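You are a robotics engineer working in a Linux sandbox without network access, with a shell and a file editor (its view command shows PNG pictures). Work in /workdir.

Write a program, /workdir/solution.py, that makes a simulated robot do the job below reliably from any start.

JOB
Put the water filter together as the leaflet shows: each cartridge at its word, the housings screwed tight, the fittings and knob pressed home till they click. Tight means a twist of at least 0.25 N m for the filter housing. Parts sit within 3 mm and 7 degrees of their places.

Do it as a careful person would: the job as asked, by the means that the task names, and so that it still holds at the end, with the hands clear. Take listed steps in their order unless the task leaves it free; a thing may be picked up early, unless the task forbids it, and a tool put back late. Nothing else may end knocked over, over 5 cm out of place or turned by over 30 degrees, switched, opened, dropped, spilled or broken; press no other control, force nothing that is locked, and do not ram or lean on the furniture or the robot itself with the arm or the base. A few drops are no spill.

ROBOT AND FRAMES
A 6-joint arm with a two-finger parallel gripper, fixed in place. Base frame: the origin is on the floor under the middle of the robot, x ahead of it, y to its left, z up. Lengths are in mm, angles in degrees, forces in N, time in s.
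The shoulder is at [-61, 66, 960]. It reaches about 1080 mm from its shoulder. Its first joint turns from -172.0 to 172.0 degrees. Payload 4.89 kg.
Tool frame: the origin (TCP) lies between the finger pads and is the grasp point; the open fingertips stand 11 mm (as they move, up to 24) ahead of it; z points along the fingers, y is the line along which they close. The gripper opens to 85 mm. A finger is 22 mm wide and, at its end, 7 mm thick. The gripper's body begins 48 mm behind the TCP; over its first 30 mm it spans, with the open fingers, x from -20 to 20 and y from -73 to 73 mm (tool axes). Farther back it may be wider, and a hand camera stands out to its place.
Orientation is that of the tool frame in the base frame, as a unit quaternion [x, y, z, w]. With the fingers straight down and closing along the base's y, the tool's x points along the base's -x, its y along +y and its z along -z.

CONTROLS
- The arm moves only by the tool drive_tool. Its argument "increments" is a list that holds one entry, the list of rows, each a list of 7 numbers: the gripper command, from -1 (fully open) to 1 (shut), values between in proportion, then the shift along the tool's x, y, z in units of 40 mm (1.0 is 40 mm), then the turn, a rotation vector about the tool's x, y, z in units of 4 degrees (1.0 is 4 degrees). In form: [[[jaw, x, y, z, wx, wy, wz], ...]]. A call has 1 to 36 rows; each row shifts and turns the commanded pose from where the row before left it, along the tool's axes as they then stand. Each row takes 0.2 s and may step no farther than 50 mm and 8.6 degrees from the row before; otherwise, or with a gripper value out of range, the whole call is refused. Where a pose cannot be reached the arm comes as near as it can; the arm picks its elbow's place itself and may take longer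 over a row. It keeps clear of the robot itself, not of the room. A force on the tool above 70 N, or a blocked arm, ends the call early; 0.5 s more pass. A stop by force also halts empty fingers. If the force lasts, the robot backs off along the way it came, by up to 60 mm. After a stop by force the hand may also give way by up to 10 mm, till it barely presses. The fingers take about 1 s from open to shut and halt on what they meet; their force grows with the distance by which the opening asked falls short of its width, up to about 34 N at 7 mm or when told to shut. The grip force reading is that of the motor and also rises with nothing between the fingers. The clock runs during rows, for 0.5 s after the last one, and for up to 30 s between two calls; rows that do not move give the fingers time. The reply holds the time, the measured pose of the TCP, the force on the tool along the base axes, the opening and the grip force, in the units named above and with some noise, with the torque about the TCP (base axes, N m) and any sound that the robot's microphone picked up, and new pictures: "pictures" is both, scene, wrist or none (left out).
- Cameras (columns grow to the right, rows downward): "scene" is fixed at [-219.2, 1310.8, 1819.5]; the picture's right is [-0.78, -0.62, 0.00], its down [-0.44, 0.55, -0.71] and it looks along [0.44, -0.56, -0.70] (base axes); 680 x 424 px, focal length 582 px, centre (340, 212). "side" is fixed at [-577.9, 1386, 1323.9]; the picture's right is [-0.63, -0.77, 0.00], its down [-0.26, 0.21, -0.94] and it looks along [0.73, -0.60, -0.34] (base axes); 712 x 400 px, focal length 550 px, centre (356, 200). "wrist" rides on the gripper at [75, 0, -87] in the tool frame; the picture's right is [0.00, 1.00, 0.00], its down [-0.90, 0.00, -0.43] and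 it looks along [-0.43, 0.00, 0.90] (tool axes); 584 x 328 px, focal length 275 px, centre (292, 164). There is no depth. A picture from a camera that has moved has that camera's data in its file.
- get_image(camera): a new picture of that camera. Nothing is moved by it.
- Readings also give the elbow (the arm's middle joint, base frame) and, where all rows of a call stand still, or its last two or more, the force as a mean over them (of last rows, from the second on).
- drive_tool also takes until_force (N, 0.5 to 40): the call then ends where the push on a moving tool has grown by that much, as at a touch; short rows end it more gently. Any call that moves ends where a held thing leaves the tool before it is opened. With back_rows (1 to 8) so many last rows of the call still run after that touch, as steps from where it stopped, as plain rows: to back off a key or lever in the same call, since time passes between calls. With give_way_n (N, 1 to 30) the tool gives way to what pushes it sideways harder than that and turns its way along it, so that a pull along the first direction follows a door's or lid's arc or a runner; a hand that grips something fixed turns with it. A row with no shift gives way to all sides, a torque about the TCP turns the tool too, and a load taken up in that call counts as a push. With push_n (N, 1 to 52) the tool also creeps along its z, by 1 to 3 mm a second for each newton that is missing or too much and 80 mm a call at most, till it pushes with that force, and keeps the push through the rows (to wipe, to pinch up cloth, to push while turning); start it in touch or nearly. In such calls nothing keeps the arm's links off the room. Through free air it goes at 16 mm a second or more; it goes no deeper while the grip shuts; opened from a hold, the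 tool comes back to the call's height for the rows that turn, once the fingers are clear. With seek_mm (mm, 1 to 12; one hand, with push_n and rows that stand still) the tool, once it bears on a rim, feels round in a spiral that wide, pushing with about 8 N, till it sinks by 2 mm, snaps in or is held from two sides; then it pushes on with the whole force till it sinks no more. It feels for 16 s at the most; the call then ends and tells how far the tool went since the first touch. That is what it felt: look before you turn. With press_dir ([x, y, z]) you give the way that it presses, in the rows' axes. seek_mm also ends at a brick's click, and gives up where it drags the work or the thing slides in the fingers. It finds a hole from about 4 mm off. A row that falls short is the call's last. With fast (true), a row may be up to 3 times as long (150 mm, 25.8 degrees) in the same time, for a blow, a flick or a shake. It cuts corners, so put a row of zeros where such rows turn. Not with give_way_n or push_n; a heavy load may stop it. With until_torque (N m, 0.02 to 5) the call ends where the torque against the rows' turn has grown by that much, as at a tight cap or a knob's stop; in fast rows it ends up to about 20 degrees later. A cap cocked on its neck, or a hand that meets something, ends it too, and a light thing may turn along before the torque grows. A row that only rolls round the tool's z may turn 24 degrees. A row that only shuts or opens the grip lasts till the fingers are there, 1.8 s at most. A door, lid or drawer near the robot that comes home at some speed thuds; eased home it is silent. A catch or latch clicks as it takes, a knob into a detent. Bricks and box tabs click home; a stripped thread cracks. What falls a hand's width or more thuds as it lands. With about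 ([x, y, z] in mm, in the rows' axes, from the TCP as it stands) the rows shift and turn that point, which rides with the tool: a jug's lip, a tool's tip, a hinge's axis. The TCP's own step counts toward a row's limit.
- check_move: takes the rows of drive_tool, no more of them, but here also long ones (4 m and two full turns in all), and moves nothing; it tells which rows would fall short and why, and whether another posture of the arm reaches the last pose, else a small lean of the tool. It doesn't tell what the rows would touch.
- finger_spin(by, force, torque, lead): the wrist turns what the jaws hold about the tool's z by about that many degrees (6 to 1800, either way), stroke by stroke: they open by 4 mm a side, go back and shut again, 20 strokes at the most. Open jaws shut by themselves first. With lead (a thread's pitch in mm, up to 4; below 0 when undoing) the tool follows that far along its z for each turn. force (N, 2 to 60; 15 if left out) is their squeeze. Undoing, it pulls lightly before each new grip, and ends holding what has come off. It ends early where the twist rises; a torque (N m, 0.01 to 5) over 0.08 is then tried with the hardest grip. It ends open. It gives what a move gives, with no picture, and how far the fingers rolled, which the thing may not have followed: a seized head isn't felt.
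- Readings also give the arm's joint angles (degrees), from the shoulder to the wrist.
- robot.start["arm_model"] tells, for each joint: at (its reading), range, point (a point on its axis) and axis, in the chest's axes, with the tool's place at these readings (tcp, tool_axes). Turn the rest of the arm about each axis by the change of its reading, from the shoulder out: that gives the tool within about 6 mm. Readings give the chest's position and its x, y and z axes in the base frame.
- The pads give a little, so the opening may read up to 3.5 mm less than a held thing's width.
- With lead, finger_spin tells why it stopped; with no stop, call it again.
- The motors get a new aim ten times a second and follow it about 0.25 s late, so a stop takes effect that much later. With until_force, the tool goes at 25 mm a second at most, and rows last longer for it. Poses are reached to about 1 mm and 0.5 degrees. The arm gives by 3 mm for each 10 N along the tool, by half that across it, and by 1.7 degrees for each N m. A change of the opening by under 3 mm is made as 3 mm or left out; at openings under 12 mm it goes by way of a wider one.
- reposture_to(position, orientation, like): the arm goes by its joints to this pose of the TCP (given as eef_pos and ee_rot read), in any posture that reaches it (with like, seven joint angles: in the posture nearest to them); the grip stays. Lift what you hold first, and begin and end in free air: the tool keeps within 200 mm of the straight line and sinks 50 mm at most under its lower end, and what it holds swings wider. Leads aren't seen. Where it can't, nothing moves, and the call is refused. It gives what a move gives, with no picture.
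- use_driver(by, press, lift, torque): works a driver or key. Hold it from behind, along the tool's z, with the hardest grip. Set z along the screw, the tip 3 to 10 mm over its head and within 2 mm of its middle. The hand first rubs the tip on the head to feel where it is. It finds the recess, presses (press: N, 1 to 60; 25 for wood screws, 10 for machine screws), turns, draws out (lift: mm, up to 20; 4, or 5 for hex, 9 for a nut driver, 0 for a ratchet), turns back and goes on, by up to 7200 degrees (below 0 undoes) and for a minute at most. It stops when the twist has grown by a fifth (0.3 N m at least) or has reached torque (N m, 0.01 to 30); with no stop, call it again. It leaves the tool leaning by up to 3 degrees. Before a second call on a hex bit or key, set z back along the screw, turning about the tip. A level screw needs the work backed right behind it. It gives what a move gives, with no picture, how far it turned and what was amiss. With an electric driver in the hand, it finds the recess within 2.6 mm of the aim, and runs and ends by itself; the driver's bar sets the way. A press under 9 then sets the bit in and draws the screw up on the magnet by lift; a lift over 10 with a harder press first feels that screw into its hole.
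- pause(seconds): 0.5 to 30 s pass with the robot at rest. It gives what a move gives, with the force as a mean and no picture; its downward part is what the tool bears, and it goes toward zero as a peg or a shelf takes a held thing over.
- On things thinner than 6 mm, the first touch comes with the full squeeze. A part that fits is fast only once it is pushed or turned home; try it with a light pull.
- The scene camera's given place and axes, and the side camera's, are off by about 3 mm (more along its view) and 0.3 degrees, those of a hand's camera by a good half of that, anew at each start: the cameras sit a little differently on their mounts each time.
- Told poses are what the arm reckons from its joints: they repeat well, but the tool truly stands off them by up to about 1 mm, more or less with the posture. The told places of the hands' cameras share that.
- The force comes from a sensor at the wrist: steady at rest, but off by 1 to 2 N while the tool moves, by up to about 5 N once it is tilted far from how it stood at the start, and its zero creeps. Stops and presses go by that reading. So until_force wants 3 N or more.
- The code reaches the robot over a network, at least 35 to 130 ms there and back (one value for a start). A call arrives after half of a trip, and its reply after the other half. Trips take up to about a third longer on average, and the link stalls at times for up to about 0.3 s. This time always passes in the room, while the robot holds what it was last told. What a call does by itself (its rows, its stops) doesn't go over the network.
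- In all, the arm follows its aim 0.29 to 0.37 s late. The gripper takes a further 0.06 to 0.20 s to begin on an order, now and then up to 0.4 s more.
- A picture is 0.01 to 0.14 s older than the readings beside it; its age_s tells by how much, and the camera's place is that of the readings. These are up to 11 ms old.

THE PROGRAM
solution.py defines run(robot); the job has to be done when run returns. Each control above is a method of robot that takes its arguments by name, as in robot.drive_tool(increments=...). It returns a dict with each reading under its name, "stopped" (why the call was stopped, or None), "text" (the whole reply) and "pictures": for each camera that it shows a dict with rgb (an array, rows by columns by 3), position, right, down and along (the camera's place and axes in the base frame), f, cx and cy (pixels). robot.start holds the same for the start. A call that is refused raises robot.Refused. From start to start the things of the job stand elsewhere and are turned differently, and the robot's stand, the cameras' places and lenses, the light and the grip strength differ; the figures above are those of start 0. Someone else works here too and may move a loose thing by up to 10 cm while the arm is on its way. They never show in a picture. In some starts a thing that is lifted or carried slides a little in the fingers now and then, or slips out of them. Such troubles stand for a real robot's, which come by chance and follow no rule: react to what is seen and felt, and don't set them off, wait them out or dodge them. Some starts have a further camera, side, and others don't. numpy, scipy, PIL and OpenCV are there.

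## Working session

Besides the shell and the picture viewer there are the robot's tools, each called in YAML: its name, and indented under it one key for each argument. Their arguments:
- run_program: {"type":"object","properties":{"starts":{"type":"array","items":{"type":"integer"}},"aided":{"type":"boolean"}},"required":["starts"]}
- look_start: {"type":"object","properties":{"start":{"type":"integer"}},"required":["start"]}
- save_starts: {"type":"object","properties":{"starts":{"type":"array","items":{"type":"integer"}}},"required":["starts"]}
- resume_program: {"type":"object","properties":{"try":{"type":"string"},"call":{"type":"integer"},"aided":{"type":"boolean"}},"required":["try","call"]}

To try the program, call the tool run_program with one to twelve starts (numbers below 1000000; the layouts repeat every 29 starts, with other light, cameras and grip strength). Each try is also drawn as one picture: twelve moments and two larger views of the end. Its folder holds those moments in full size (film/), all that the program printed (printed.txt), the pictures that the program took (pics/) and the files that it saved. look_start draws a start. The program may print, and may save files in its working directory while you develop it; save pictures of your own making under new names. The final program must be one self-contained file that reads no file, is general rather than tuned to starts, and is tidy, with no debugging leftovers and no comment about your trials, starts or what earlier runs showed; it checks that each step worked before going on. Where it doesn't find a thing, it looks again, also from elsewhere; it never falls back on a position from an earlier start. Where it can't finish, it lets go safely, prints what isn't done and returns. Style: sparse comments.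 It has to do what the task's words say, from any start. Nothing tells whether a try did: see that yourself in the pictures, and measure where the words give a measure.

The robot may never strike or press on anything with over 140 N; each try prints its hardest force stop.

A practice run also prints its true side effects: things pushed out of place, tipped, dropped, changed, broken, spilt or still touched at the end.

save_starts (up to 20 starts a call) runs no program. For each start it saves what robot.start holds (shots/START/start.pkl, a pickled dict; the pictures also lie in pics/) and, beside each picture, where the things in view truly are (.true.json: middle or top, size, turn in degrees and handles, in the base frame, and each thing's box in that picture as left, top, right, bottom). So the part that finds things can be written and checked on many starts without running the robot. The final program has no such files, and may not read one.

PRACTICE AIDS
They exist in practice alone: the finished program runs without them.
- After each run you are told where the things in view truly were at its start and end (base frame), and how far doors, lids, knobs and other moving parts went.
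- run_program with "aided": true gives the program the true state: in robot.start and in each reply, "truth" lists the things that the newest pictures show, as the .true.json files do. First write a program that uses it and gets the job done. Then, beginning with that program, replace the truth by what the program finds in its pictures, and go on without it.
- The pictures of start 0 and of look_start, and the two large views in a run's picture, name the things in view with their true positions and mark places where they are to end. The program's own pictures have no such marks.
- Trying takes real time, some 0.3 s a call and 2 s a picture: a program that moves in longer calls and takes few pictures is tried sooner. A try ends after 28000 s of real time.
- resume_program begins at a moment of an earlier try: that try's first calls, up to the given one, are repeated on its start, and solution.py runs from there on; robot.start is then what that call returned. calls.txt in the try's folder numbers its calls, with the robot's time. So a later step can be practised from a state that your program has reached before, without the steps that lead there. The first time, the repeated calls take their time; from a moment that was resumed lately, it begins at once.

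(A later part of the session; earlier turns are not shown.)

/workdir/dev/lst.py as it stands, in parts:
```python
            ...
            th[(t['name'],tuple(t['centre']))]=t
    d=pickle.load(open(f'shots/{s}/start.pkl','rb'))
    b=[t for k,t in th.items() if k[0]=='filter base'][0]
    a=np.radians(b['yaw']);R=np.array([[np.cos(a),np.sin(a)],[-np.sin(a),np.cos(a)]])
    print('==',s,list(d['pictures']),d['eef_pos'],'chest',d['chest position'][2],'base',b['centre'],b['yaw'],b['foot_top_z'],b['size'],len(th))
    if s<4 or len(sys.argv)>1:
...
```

run_program:
  starts: [0]
  aided: true

```text
start 0: the program ran to its end; ended at 24 s after 14 calls; force stops 0; side effects: none; picture: runs/004_start0/film.png
truly, at the start (base frame, mm): filter base middle [416.0, 556.0, 767.0], turned -91.0 degrees; housing seal middle [283.0, 648.0, 755.0], turned -90.0 degrees; silt cartridge middle [501.0, 748.0, 783.0], turned -12.0 degrees; housing seal middle [283.0, 560.0, 755.0], turned -90.0 degrees; carbon cartridge middle [259.0, 729.0, 783.0], turned 12.0 degrees; housing seal middle [283.0, 472.0, 755.0], turned -90.0 degrees; mineral cartridge middle [425.0, 746.0, 783.0], turned -101.0 degrees; link tube middle [550.0, 570.0, 763.0], turned 7.0 degrees; link tube middle [546.0, 442.0, 763.0], turned -20.0 degrees; filter housing middle [280.0, 848.0, 768.0], turned 126.0 degrees; filter housing middle [406.0, 868.0, 768.0], turned -74.0 degrees; filter housing middle [537.0, 866.0, 768.0], turned 50.0 degrees; inlet elbow middle [560.0, 162.0, 748.0], turned 125.0 degrees; drain stopper middle [555.0, 509.0, 748.0], turned 143.0 degrees; pressure gauge middle [545.0, 645.0, 758.0], turned 11.0 degrees; filter spout middle [331.0, 311.0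, 749.0], turned -128.0 degrees
truly, at the end (base frame, mm): filter base middle [416.0, 556.0, 767.0], turned -91.0 degrees; housing seal middle [283.0, 648.0, 755.0], turned -90.0 degrees; silt cartridge middle [501.0, 748.0, 783.0], turned -12.0 degrees; housing seal middle [283.0, 560.0, 755.0], turned -90.0 degrees; carbon cartridge middle [259.0, 729.0, 783.0], turned 12.0 degrees; housing seal middle [283.0, 472.0, 755.0], turned -90.0 degrees; mineral cartridge middle [425.0, 746.0, 783.0], turned -101.0 degrees; link tube middle [550.0, 570.0, 763.0], turned 7.0 degrees; link tube middle [546.0, 442.0, 763.0], turned -20.0 degrees; filter housing middle [280.0, 848.0, 768.0], turned 126.0 degrees; filter housing middle [406.0, 868.0, 768.0], turned -74.0 degrees; filter housing middle [537.0, 866.0, 768.0], turned 50.0 degrees; inlet elbow middle [560.0, 162.0, 748.0], turned 125.0 degrees; drain stopper middle [555.0, 509.0, 748.0], turned 143.0 degrees; pressure gauge middle [545.0, 645.0, 758.0], turned 11.0 degrees; filter spout middle [331.0, 311.0, 749.0], turned -128.0 degrees
57.0, 57.0, 98.0], 'yaw': 50.0, 'tilt': 90, 'foot_top_z': [740.0, 797.0]}, {'name': 'inlet elbow', 'centre': [560.0, 162.0, 748.0], 'size': [33.0, 16.0, 38.0], 'yaw': 125.0, 'tilt': 90, 'foot_top_z': [739.0, 756.0]}, {'name': 'drain stopper', 'centre': [555.0, 509.0, 748.0], 'size': [16.0, 16.0, 28.0], 'yaw': 143.0, 'tilt': 90, 'foot_top_z': [740.0, 756.0]}, {'name': 'pressure gauge', 'centre': [545.0, 645.0, 758.0], 'size': [34.0, 34.0, 35.0], 'yaw': 11.0, 'tilt': 0, 'foot_top_z': [740.0, 775.0]}, {'name': 'filter spout', 'centre': [331.0, 311.0, 749.0], 'size': [24.0, 62.0, 128.0], 'yaw': -128.0, 'tilt': 94, 'foot_top_z': [731.0, 767.0]}]
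go [ 484.  570. 1014.] -> [ 484.6  570.  1014.1] 0.3 None [51.2, 25.1, 0.0, 90.9, 139.3, 116.6, 45.7] 2.3
t: 2.3
eef_pos: [484.6, 570.0, 1014.1]
ee_rot: [0.0, 0.954, -0.002, 0.299]
ft_force: [0.0, 0.8, 0.1]
moment: [-0.14, 0.0, -0.02]
opening: 85.1
grasp_force: 0.0
joint angles: [51.2, 25.1, 0.0, 90.9, 139.3, 116.6, 45.7]
elbow: [167.0, 145.0, 1345.2]
joints allow a turn about the tool's z of: [130.0, -220.0]
chest position: [0.1, -0.1, 959.8]
chest axes: [[1.0, -0.0001, 0.0], [0.0001, 1.0, 0.0], [0.0, 0.0, 1.0]]
go [ 589.  680. 1005.] -> [ 587.5  680.3 1005.9] 0.27 None [50.4, 45.1, 0.0, 59.0, 127.9, 116.3, 44.7] 3.9
go [589. 680. 905.] -> [589.7 680.6 905.9] 0.64 None [50.4, 50.4, 0.0, 65.3, 140.4, 116.4, 44.6] 5.2
go [ 589.  570. 1005.] -> [ 589.   569.5 1004.8] 0.47 None [44.3, 32.6, 0.0, 81.5, 140.9, 113.2, 38.7] 6.7
go [589. 570. 905.] -> [588.1 569.4 905.5] 0.37 None [44.5, 39.4, 0.0, 86.3, 152.0, 113.8, 38.8] 8.0
go [ 589.  460. 1005.] -> [ 588.4  460.  1005.5] 0.23 None [36.9, 22.4, 0.0, 97.8, 149.4, 110.2, 31.8] 9.5
go [589. 460. 905.] -> [588.7 460.5 905.2] 0.27 None [36.9, 30.8, 0.0, 102.8, 162.7, 110.1, 31.4] 10.8
go [ 400  560 1000] -> [ 400.1  559.4 1000. ] 0.41 None [46.9, 22.6, 0.0, 83.8, 106.8, 89.9, 46.9] 12.9
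go [393. 650. 855.] -> [393.2 650.6 854.2] 0.58 None [52.3, 40.4, 0.0, 77.9, 117.7, 89.9, 52.3] 14.4
go [393. 560. 855.] -> [393.1 558.8 854.4] 0.26 None [47.3, 30.8, 0.0, 95.0, 126.0, 90.1, 47.4] 15.7
go [393. 470. 855.] -> [393.6 470.7 855.1] 0.0 None [41.2, 22.6, 0.0, 108.0, 130.6, 90.0, 41.2] 16.9
go [445. 556. 959.] -> [444.8 555.5 958.8] 0.24 None [38.4, 36.2, 0.0, 67.1, 83.3, 75.1, 35.6] 18.5
go [445. 330. 959.] -> [443.7 330.  959.5] 0.34 None [20.9, 16.3, 0.0, 96.1, 88.6, 81.1, 19.1] 20.5
go [429. 800. 959.] -> [430.  749.3 959. ] 0.33 None [49.1, 71.8, 0.0, 1.2, 56.3, 71.4, 46.2] 24.2
```

```bash
cd /workdir; ls -R runs/004_start0; head -c 600 runs/004_start0/printed.txt; cat runs/004_start0/calls.txt; cat > dev/mont.py <<'E'
import sys,cv2,numpy as np
out,cols,sc=sys.argv[1],int(sys.argv[2]),float(sys.argv[3])
ims=[cv2.imread(f) for f in sys.argv[4:]]
ims=[cv2.resize(i,None,fx=sc,fy=sc,interpolation=cv2.INTER_CUBIC if sc>1 else cv2.INTER_AREA) for i in ims]
h=max(i.shape[0] for i in ims);w=max(i.shape[1] for i in ims)
M=np.zeros((h*((len(ims)+cols-1)//cols),w*cols,3),np.uint8)
for k,(i,f) in enumerate(zip(ims,sys.argv[4:])):
    cv2.putText(i,f.split('/')[-1][:-4],(3,14),0,.5,(0,255,255),1)
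    M[k//cols*h:k//cols*h+i.shape[0],k%cols*w:k%cols*w+i.shape[1]]=i
cv2.imwrite(out,M)
E
python3 dev/mont.py dev/m1.png 2 1.6 $(ls runs/004_start0/pics/*wrist.png | head -8 | tail -7)
```

```text
runs/004_start0:
calls.txt
film
film.png
pics
printed.txt
solution.py

runs/004_start0/film:
00_0s.png
01_0s.png
02_5s.png
03_5s.png
04_11s.png
05_11s.png
06_17s.png
07_17s.png
08_24s.png
09_24s.png
10_24s.png
11_24s.png

runs/004_start0/pics:
000_scene.json
000_scene.png
000_side.json
000_side.png
000_wrist.json
000_wrist.png
001_wrist.json
001_wrist.png
002_wrist.json
002_wrist.png
003_wrist.json
003_wrist.png
005_wrist.json
005_wrist.png
006_wrist.json
006_wrist.png
007_wrist.json
007_wrist.png
008_wrist.json
008_wrist.png
011_wrist.json
011_wrist.png
012_wrist.json
012_wrist.png
013_wrist.json
013_wrist.png
015_wrist.json
015_wrist.png
016_wrist.json
016_wrist.png
017_wrist.json
017_wrist.png
/workdir/runs/004_start0 3.13.15 (main, Aug  5 2026, 12:25:43) [GCC 15.3.0] ['Refused', 'start']
[{'name': 'filter base', 'centre': [416.0, 556.0, 767.0], 'size': [296.0, 140.0, 54.0], 'yaw': -91.0, 'tilt': 0, 'foot_top_z': [740.0, 794.0]}, {'name': 'housing seal', 'centre': [283.0, 648.0, 755.0], 'size': [57.0, 57.0, 6.0], 'yaw': -90.0, 'tilt': 0, 'foot_top_z': [752.0, 758.0]}, {'name': 'silt cartridge', 'centre': [501.0, 748.0, 783.0], 'size': [38.0, 38.0, 86.0], 'yaw': -12.0, 'tilt': 0, 'foot_top_z': [740.0, 826.0]}, {'name': 'housing seal', 'centre': [283.0, 560.0, 755.0], 'size': [57.0, 51 2.3 s drive_tool
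2 3.9 s drive_tool
3 5.2 s drive_tool
4 6.7 s drive_tool
5 8.0 s drive_tool
6 9.5 s drive_tool
7 10.8 s drive_tool
8 12.9 s drive_tool
9 14.4 s drive_tool
10 15.7 s drive_tool
11 16.9 s drive_tool
12 18.5 s drive_tool
13 20.5 s drive_tool
14 24.2 s drive_tool
```

View /workdir/dev/m1.png

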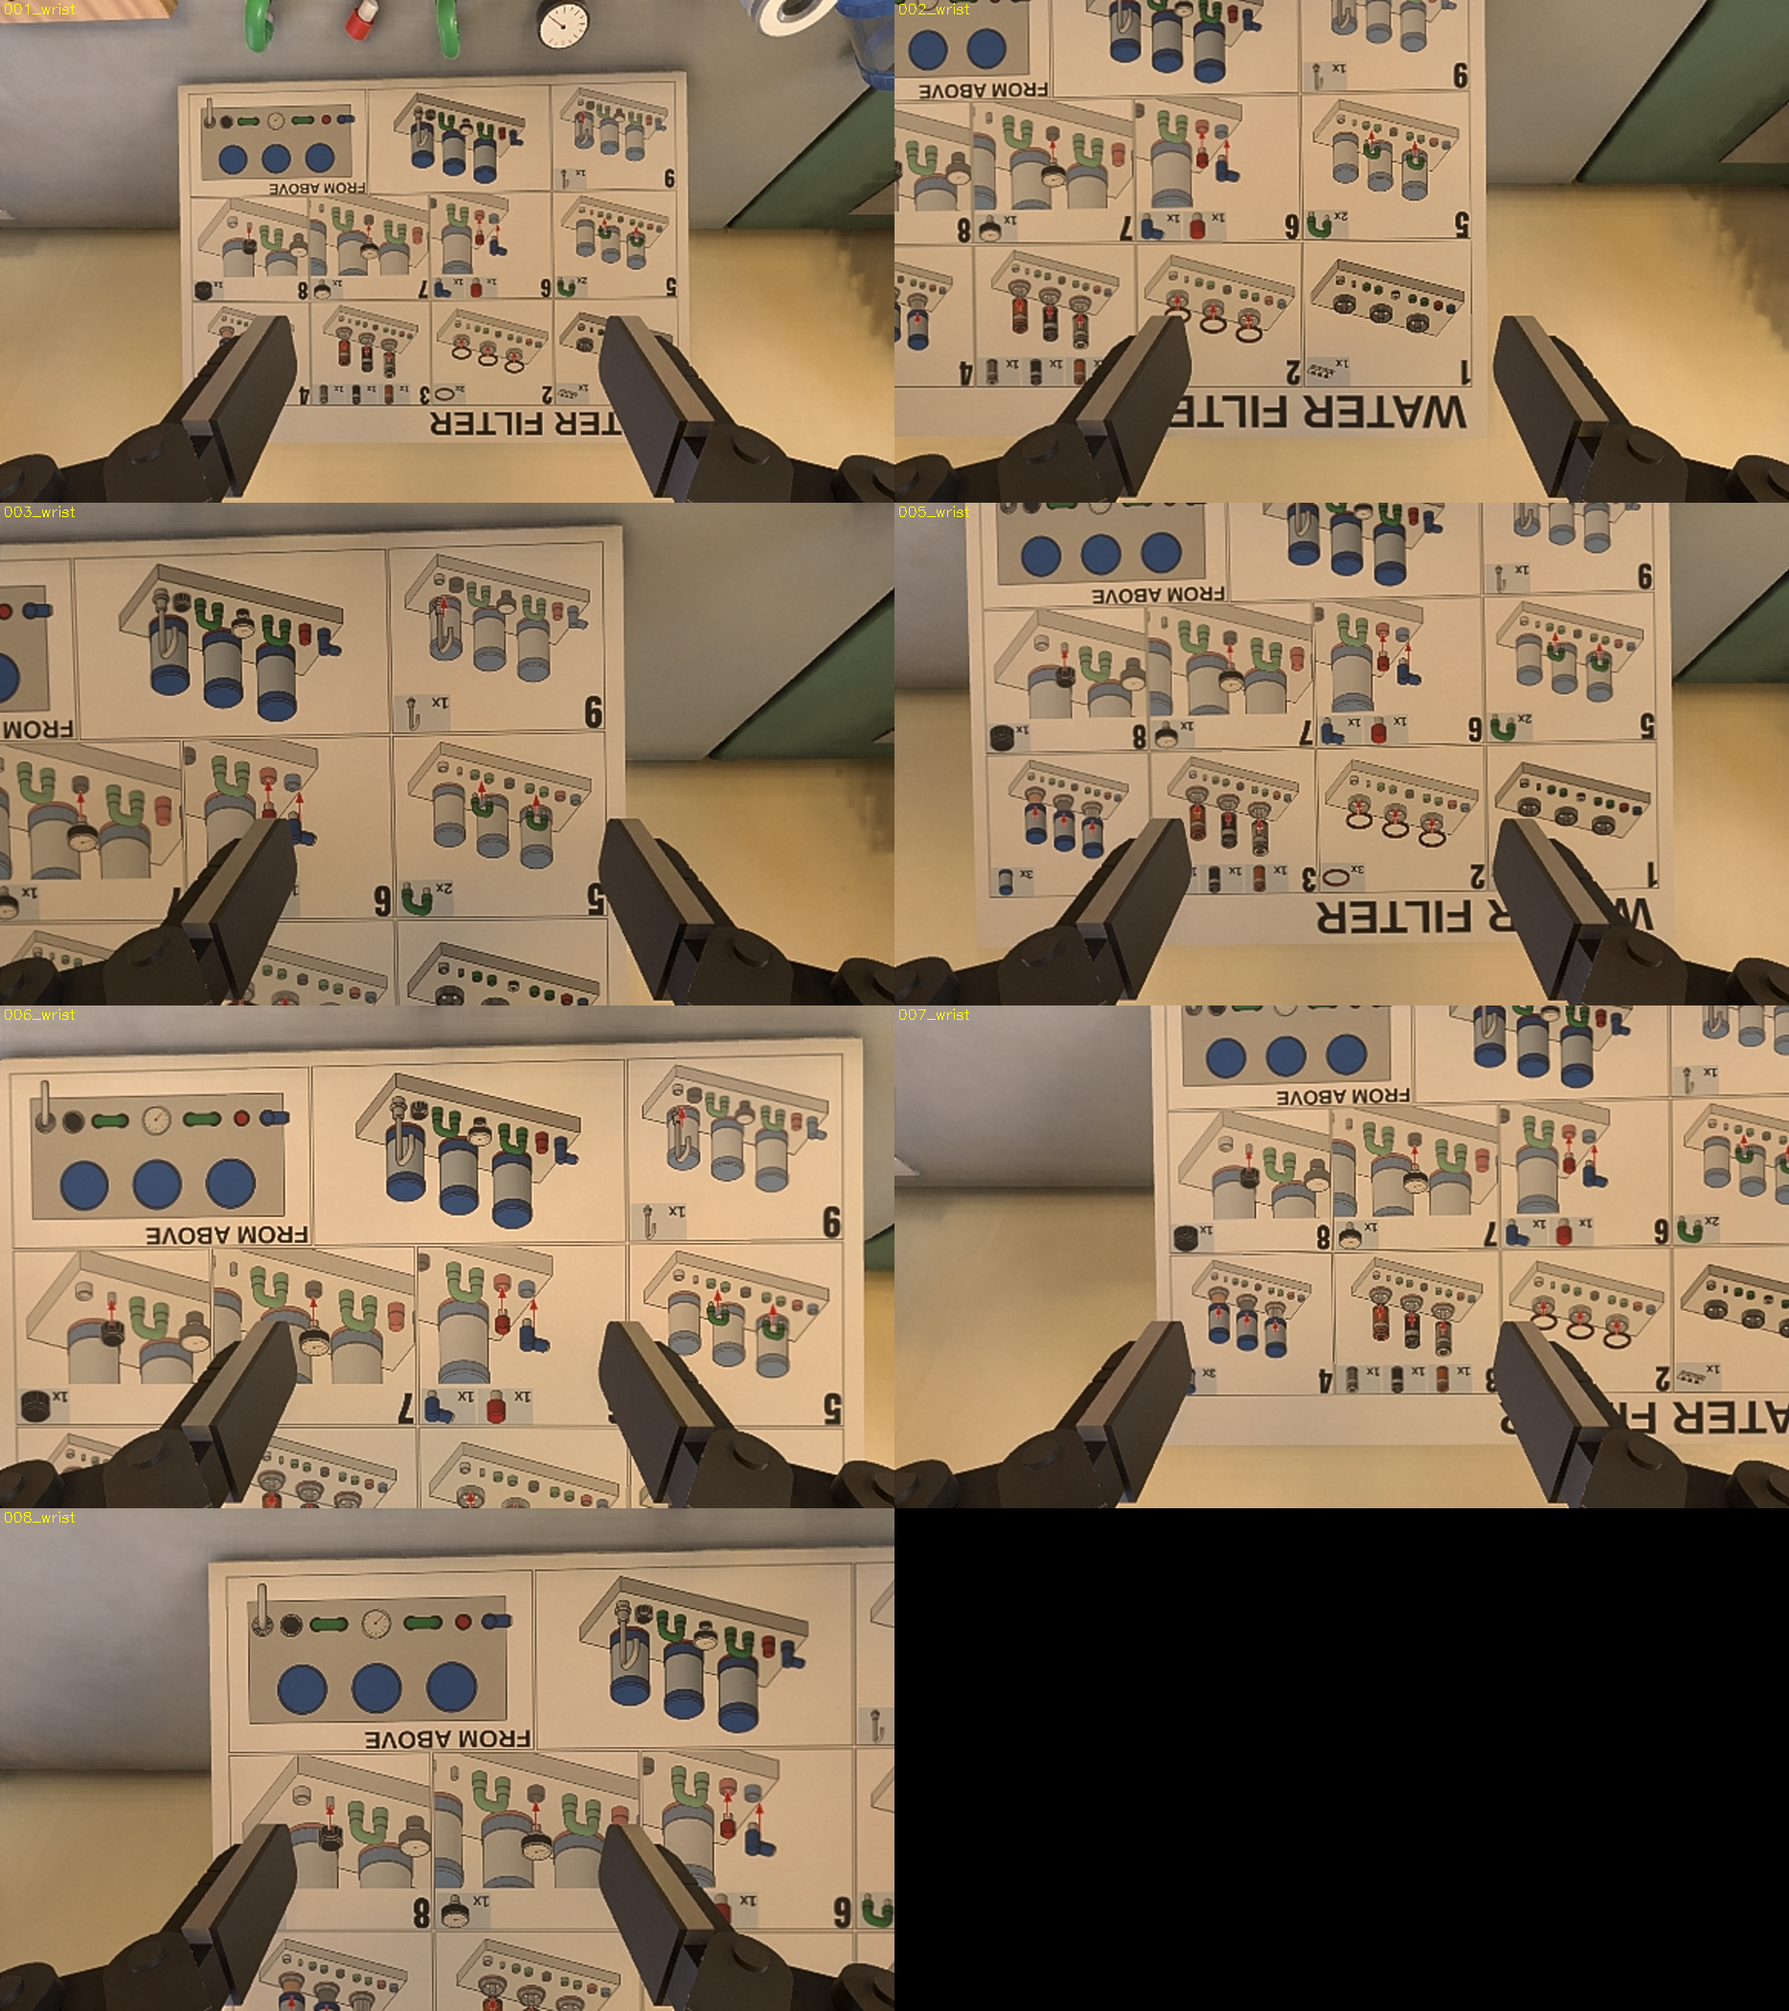

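```bash
cd /workdir; python3 dev/mont.py dev/m1.png 2 1.6 $(ls runs/004_start0/pics/*wrist.png | tail -6); python3 - <<'E'
import cv2
im=cv2.imread('runs/004_start0/pics/006_wrist.png')[::-1,::-1]
cv2.imwrite('dev/m2.png',cv2.resize(im[50:300,170:584],None,fx=4,fy=4,interpolation=cv2.INTER_CUBIC))
E
```

```text
(no output)
```

View /workdir/dev/m1.png

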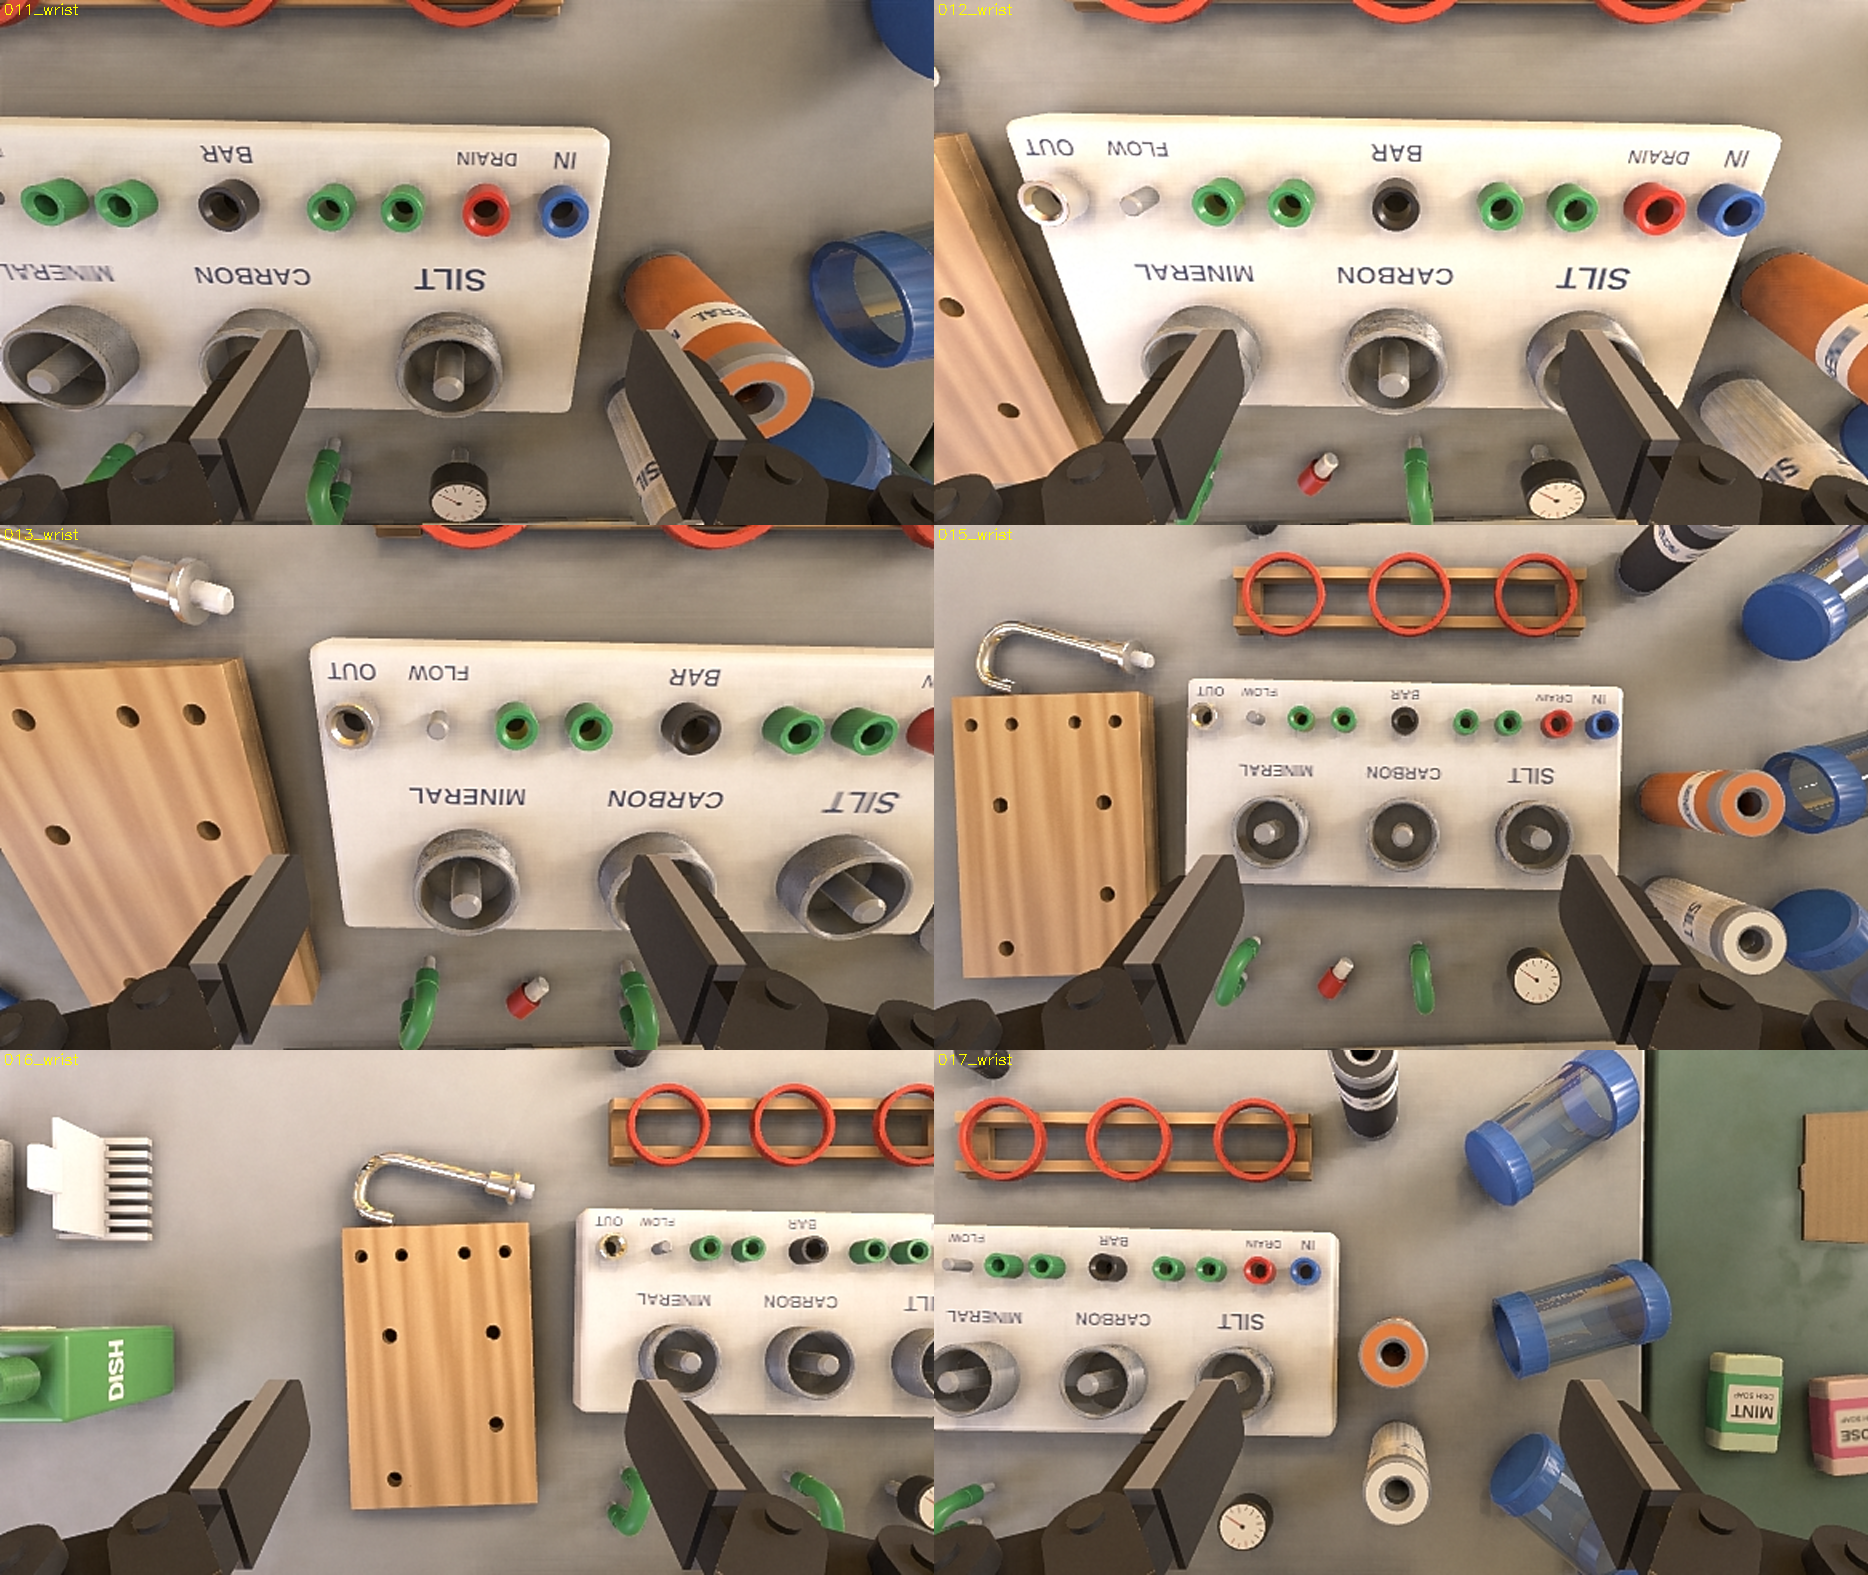

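View /workdir/dev/m2.png

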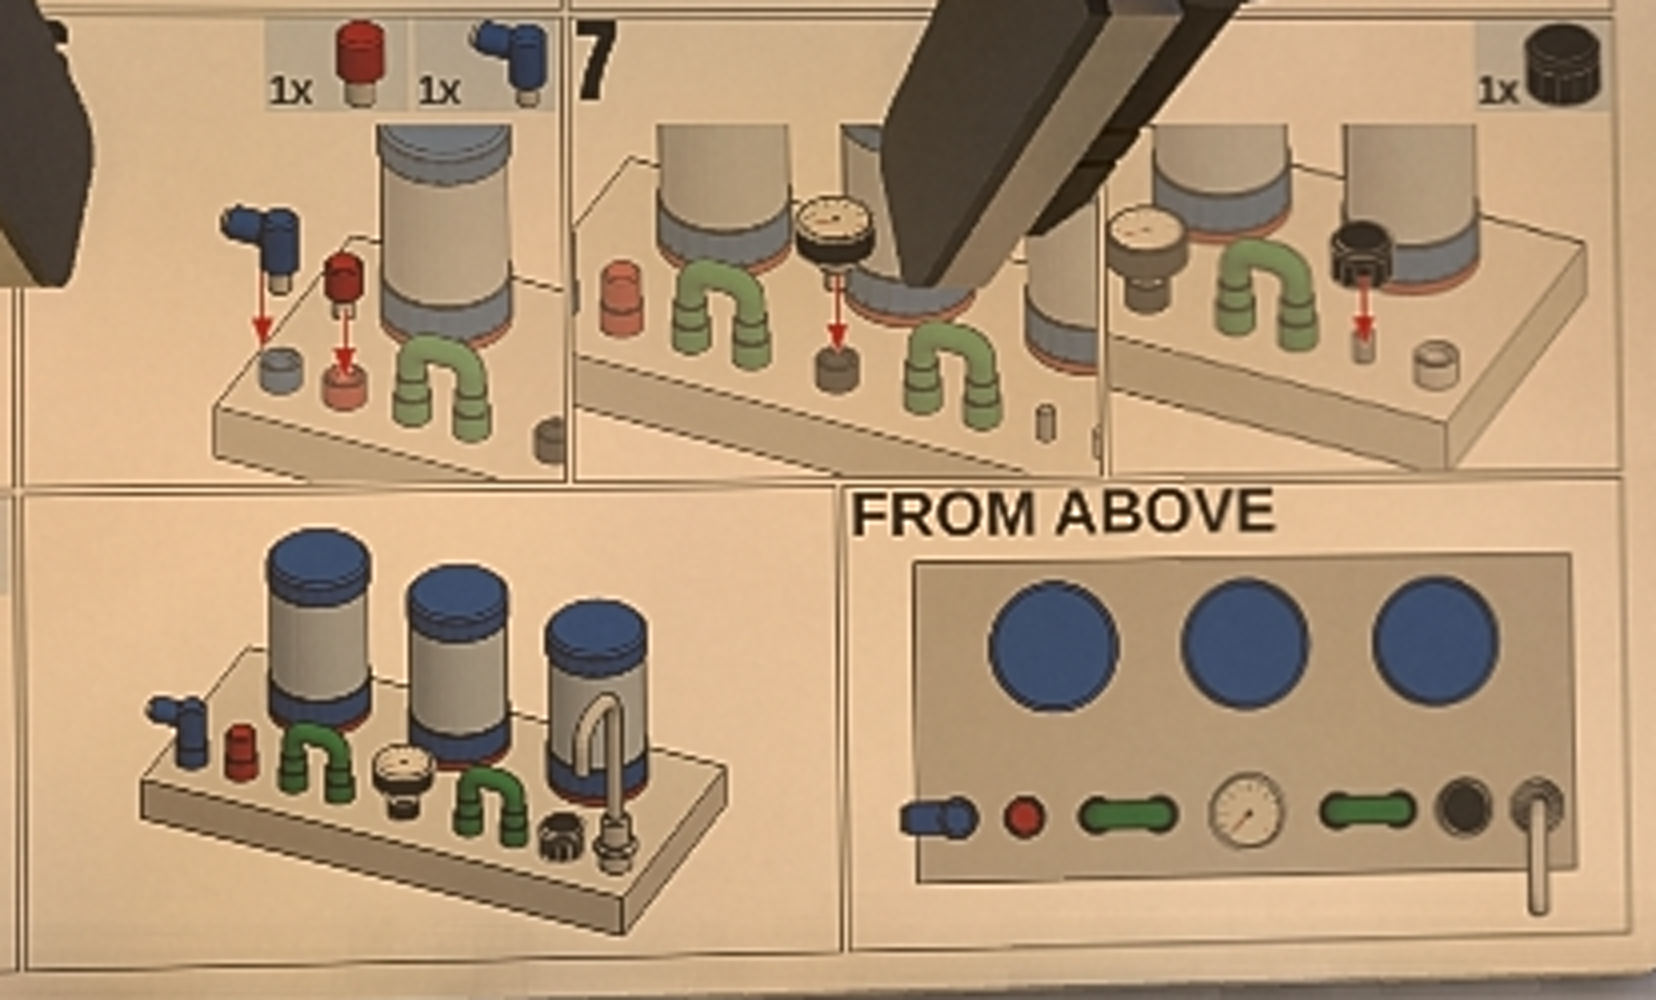

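```bash
cd /workdir; cat > dev/truth.py <<'E'
import json,glob,pickle,numpy as np
def truth(s):
    th={}
    for f in glob.glob(f'/workdir/shots/{s}/pics/*.true.json'):
        for t in json.load(open(f))['things']:
            th[(t['name'],tuple(t['centre']))]=t
    return [th[k] for k in sorted(th)]
E
python3 - <<'E'
import sys; sys.path.insert(0,'dev')
from truth import *
import collections
D=collections.defaultdict(list)
for s in range(29):
    th=truth(s); b=[t for t in th if t['name']=='filter base'][0]
    a=np.radians(b['yaw']);R=np.array([[np.cos(a),np.sin(a)],[-np.sin(a),np.cos(a)]])
    for t in th:
        l=R@(np.array(t['centre'][:2])-b['centre'][:2])
        D[t['name']].append((s,*l,np.hypot(t['centre'][0]-60,t['centre'][1]),t['tilt'],t['centre'][2]))
for k,v in D.items():
    v=np.array(v)
    print(k,len(v),'lx',v[:,1].min().round(),v[:,1].max().round(),'ly',v[:,2].min().round(),v[:,2].max().round(),'r',v[:,3].min().round(),v[:,3].max().round(),collections.Counter((int(a),int(b)) for a,b in v[:,4:6]))
v=np.array(D['filter housing']);print(v[np.argsort(-v[:,3])][:12].round().astype(int))
# orthophotos
import cv2
ims=[]
for s in range(29):
    th=truth(s); b=[t for t in th if t['name']=='filter base'][0]
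    c=pickle.load(open(f'shots/{s}/start.pkl','rb'))['pictures']['scene']
    a=np.radians(round(b['yaw']/90)*90)
    X,Y=np.meshgrid(np.arange(-420,560,2.),np.arange(340,-240,-2.))
    P=np.stack([b['centre'][0]+X*np.cos(a)-Y*np.sin(a),b['centre'][1]+X*np.sin(a)+Y*np.cos(a),X*0+755],-1)-c['position']
    z=P@c['along'];im=cv2.remap(c['rgb'][...,::-1].copy(),(P@c['right']/z*c['f']+c['cx']).astype('f'),(P@c['down']/z*c['f']+c['cy']).astype('f'),cv2.INTER_CUBIC)
    cv2.putText(im,str(s),(3,18),0,.7,(0,255,255),2);ims.append(im)
ims+= [ims[0]*0]*3
cv2.imwrite('dev/m1.png',np.vstack([np.hstack(ims[i:i+4]) for i in range(0,16,4)]))
cv2.imwrite('dev/m2.png',np.vstack([np.hstack(ims[i:i+4]) for i in range(16,32,4)]))
E
```

```text
carbon cartridge 29 lx -241.0 -170.0 ly -166.0 14.0 r 627.0 868.0 Counter({(0, 783): 29})
drain stopper 29 lx -58.0 407.0 ly -176.0 218.0 r 302.0 838.0 Counter({(90, 748): 29})
filter base 29 lx 0.0 0.0 ly 0.0 0.0 r 527.0 741.0 Counter({(0, 767): 29})
filter housing 87 lx -362.0 -210.0 ly -145.0 219.0 r 713.0 1063.0 Counter({(90, 768): 62, (0, 789): 25})
filter spout 29 lx 52.0 424.0 ly -203.0 253.0 r 331.0 801.0 Counter({(94, 749): 25, (101, 755): 1, (84, 756): 1, (90, 744): 1, (61, 768): 1})
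housing seal 87 lx -169.0 165.0 ly -174.0 -119.0 r 392.0 724.0 Counter({(0, 755): 87})
inlet elbow 29 lx -114.0 411.0 ly -193.0 235.0 r 293.0 800.0 Counter({(90, 748): 29})
link tube 58 lx -16.0 415.0 ly -194.0 318.0 r 308.0 895.0 Counter({(0, 763): 57, (93, 747): 1})
mineral cartridge 29 lx -234.0 -87.0 ly -46.0 135.0 r 703.0 953.0 Counter({(0, 783): 29})
pressure gauge 29 lx -113.0 392.0 ly -194.0 202.0 r 380.0 819.0 Counter({(0, 758): 28, (0, 766): 1})
silt cartridge 29 lx -272.0 -20.0 ly 82.0 167.0 r 763.0 968.0 Counter({(0, 783): 29})
[[  21 -310  161 1063   90  768]
 [  25 -285  180 1045   90  768]
 [  14 -308  144 1042   90  768]
 [  16 -304  202 1030   90  768]
 [  17 -362  151 1014   90  768]
 [  13 -234  148 1008   90  768]
 [  22 -308  116 1002   90  768]
 [  24 -304  148  998   90  768]
 [   2 -305  124  995   90  768]
 [  14 -330   41  994   90  768]
 [  18 -293  200  990    0  789]
 [  28 -308  138  990   90  768]]
```

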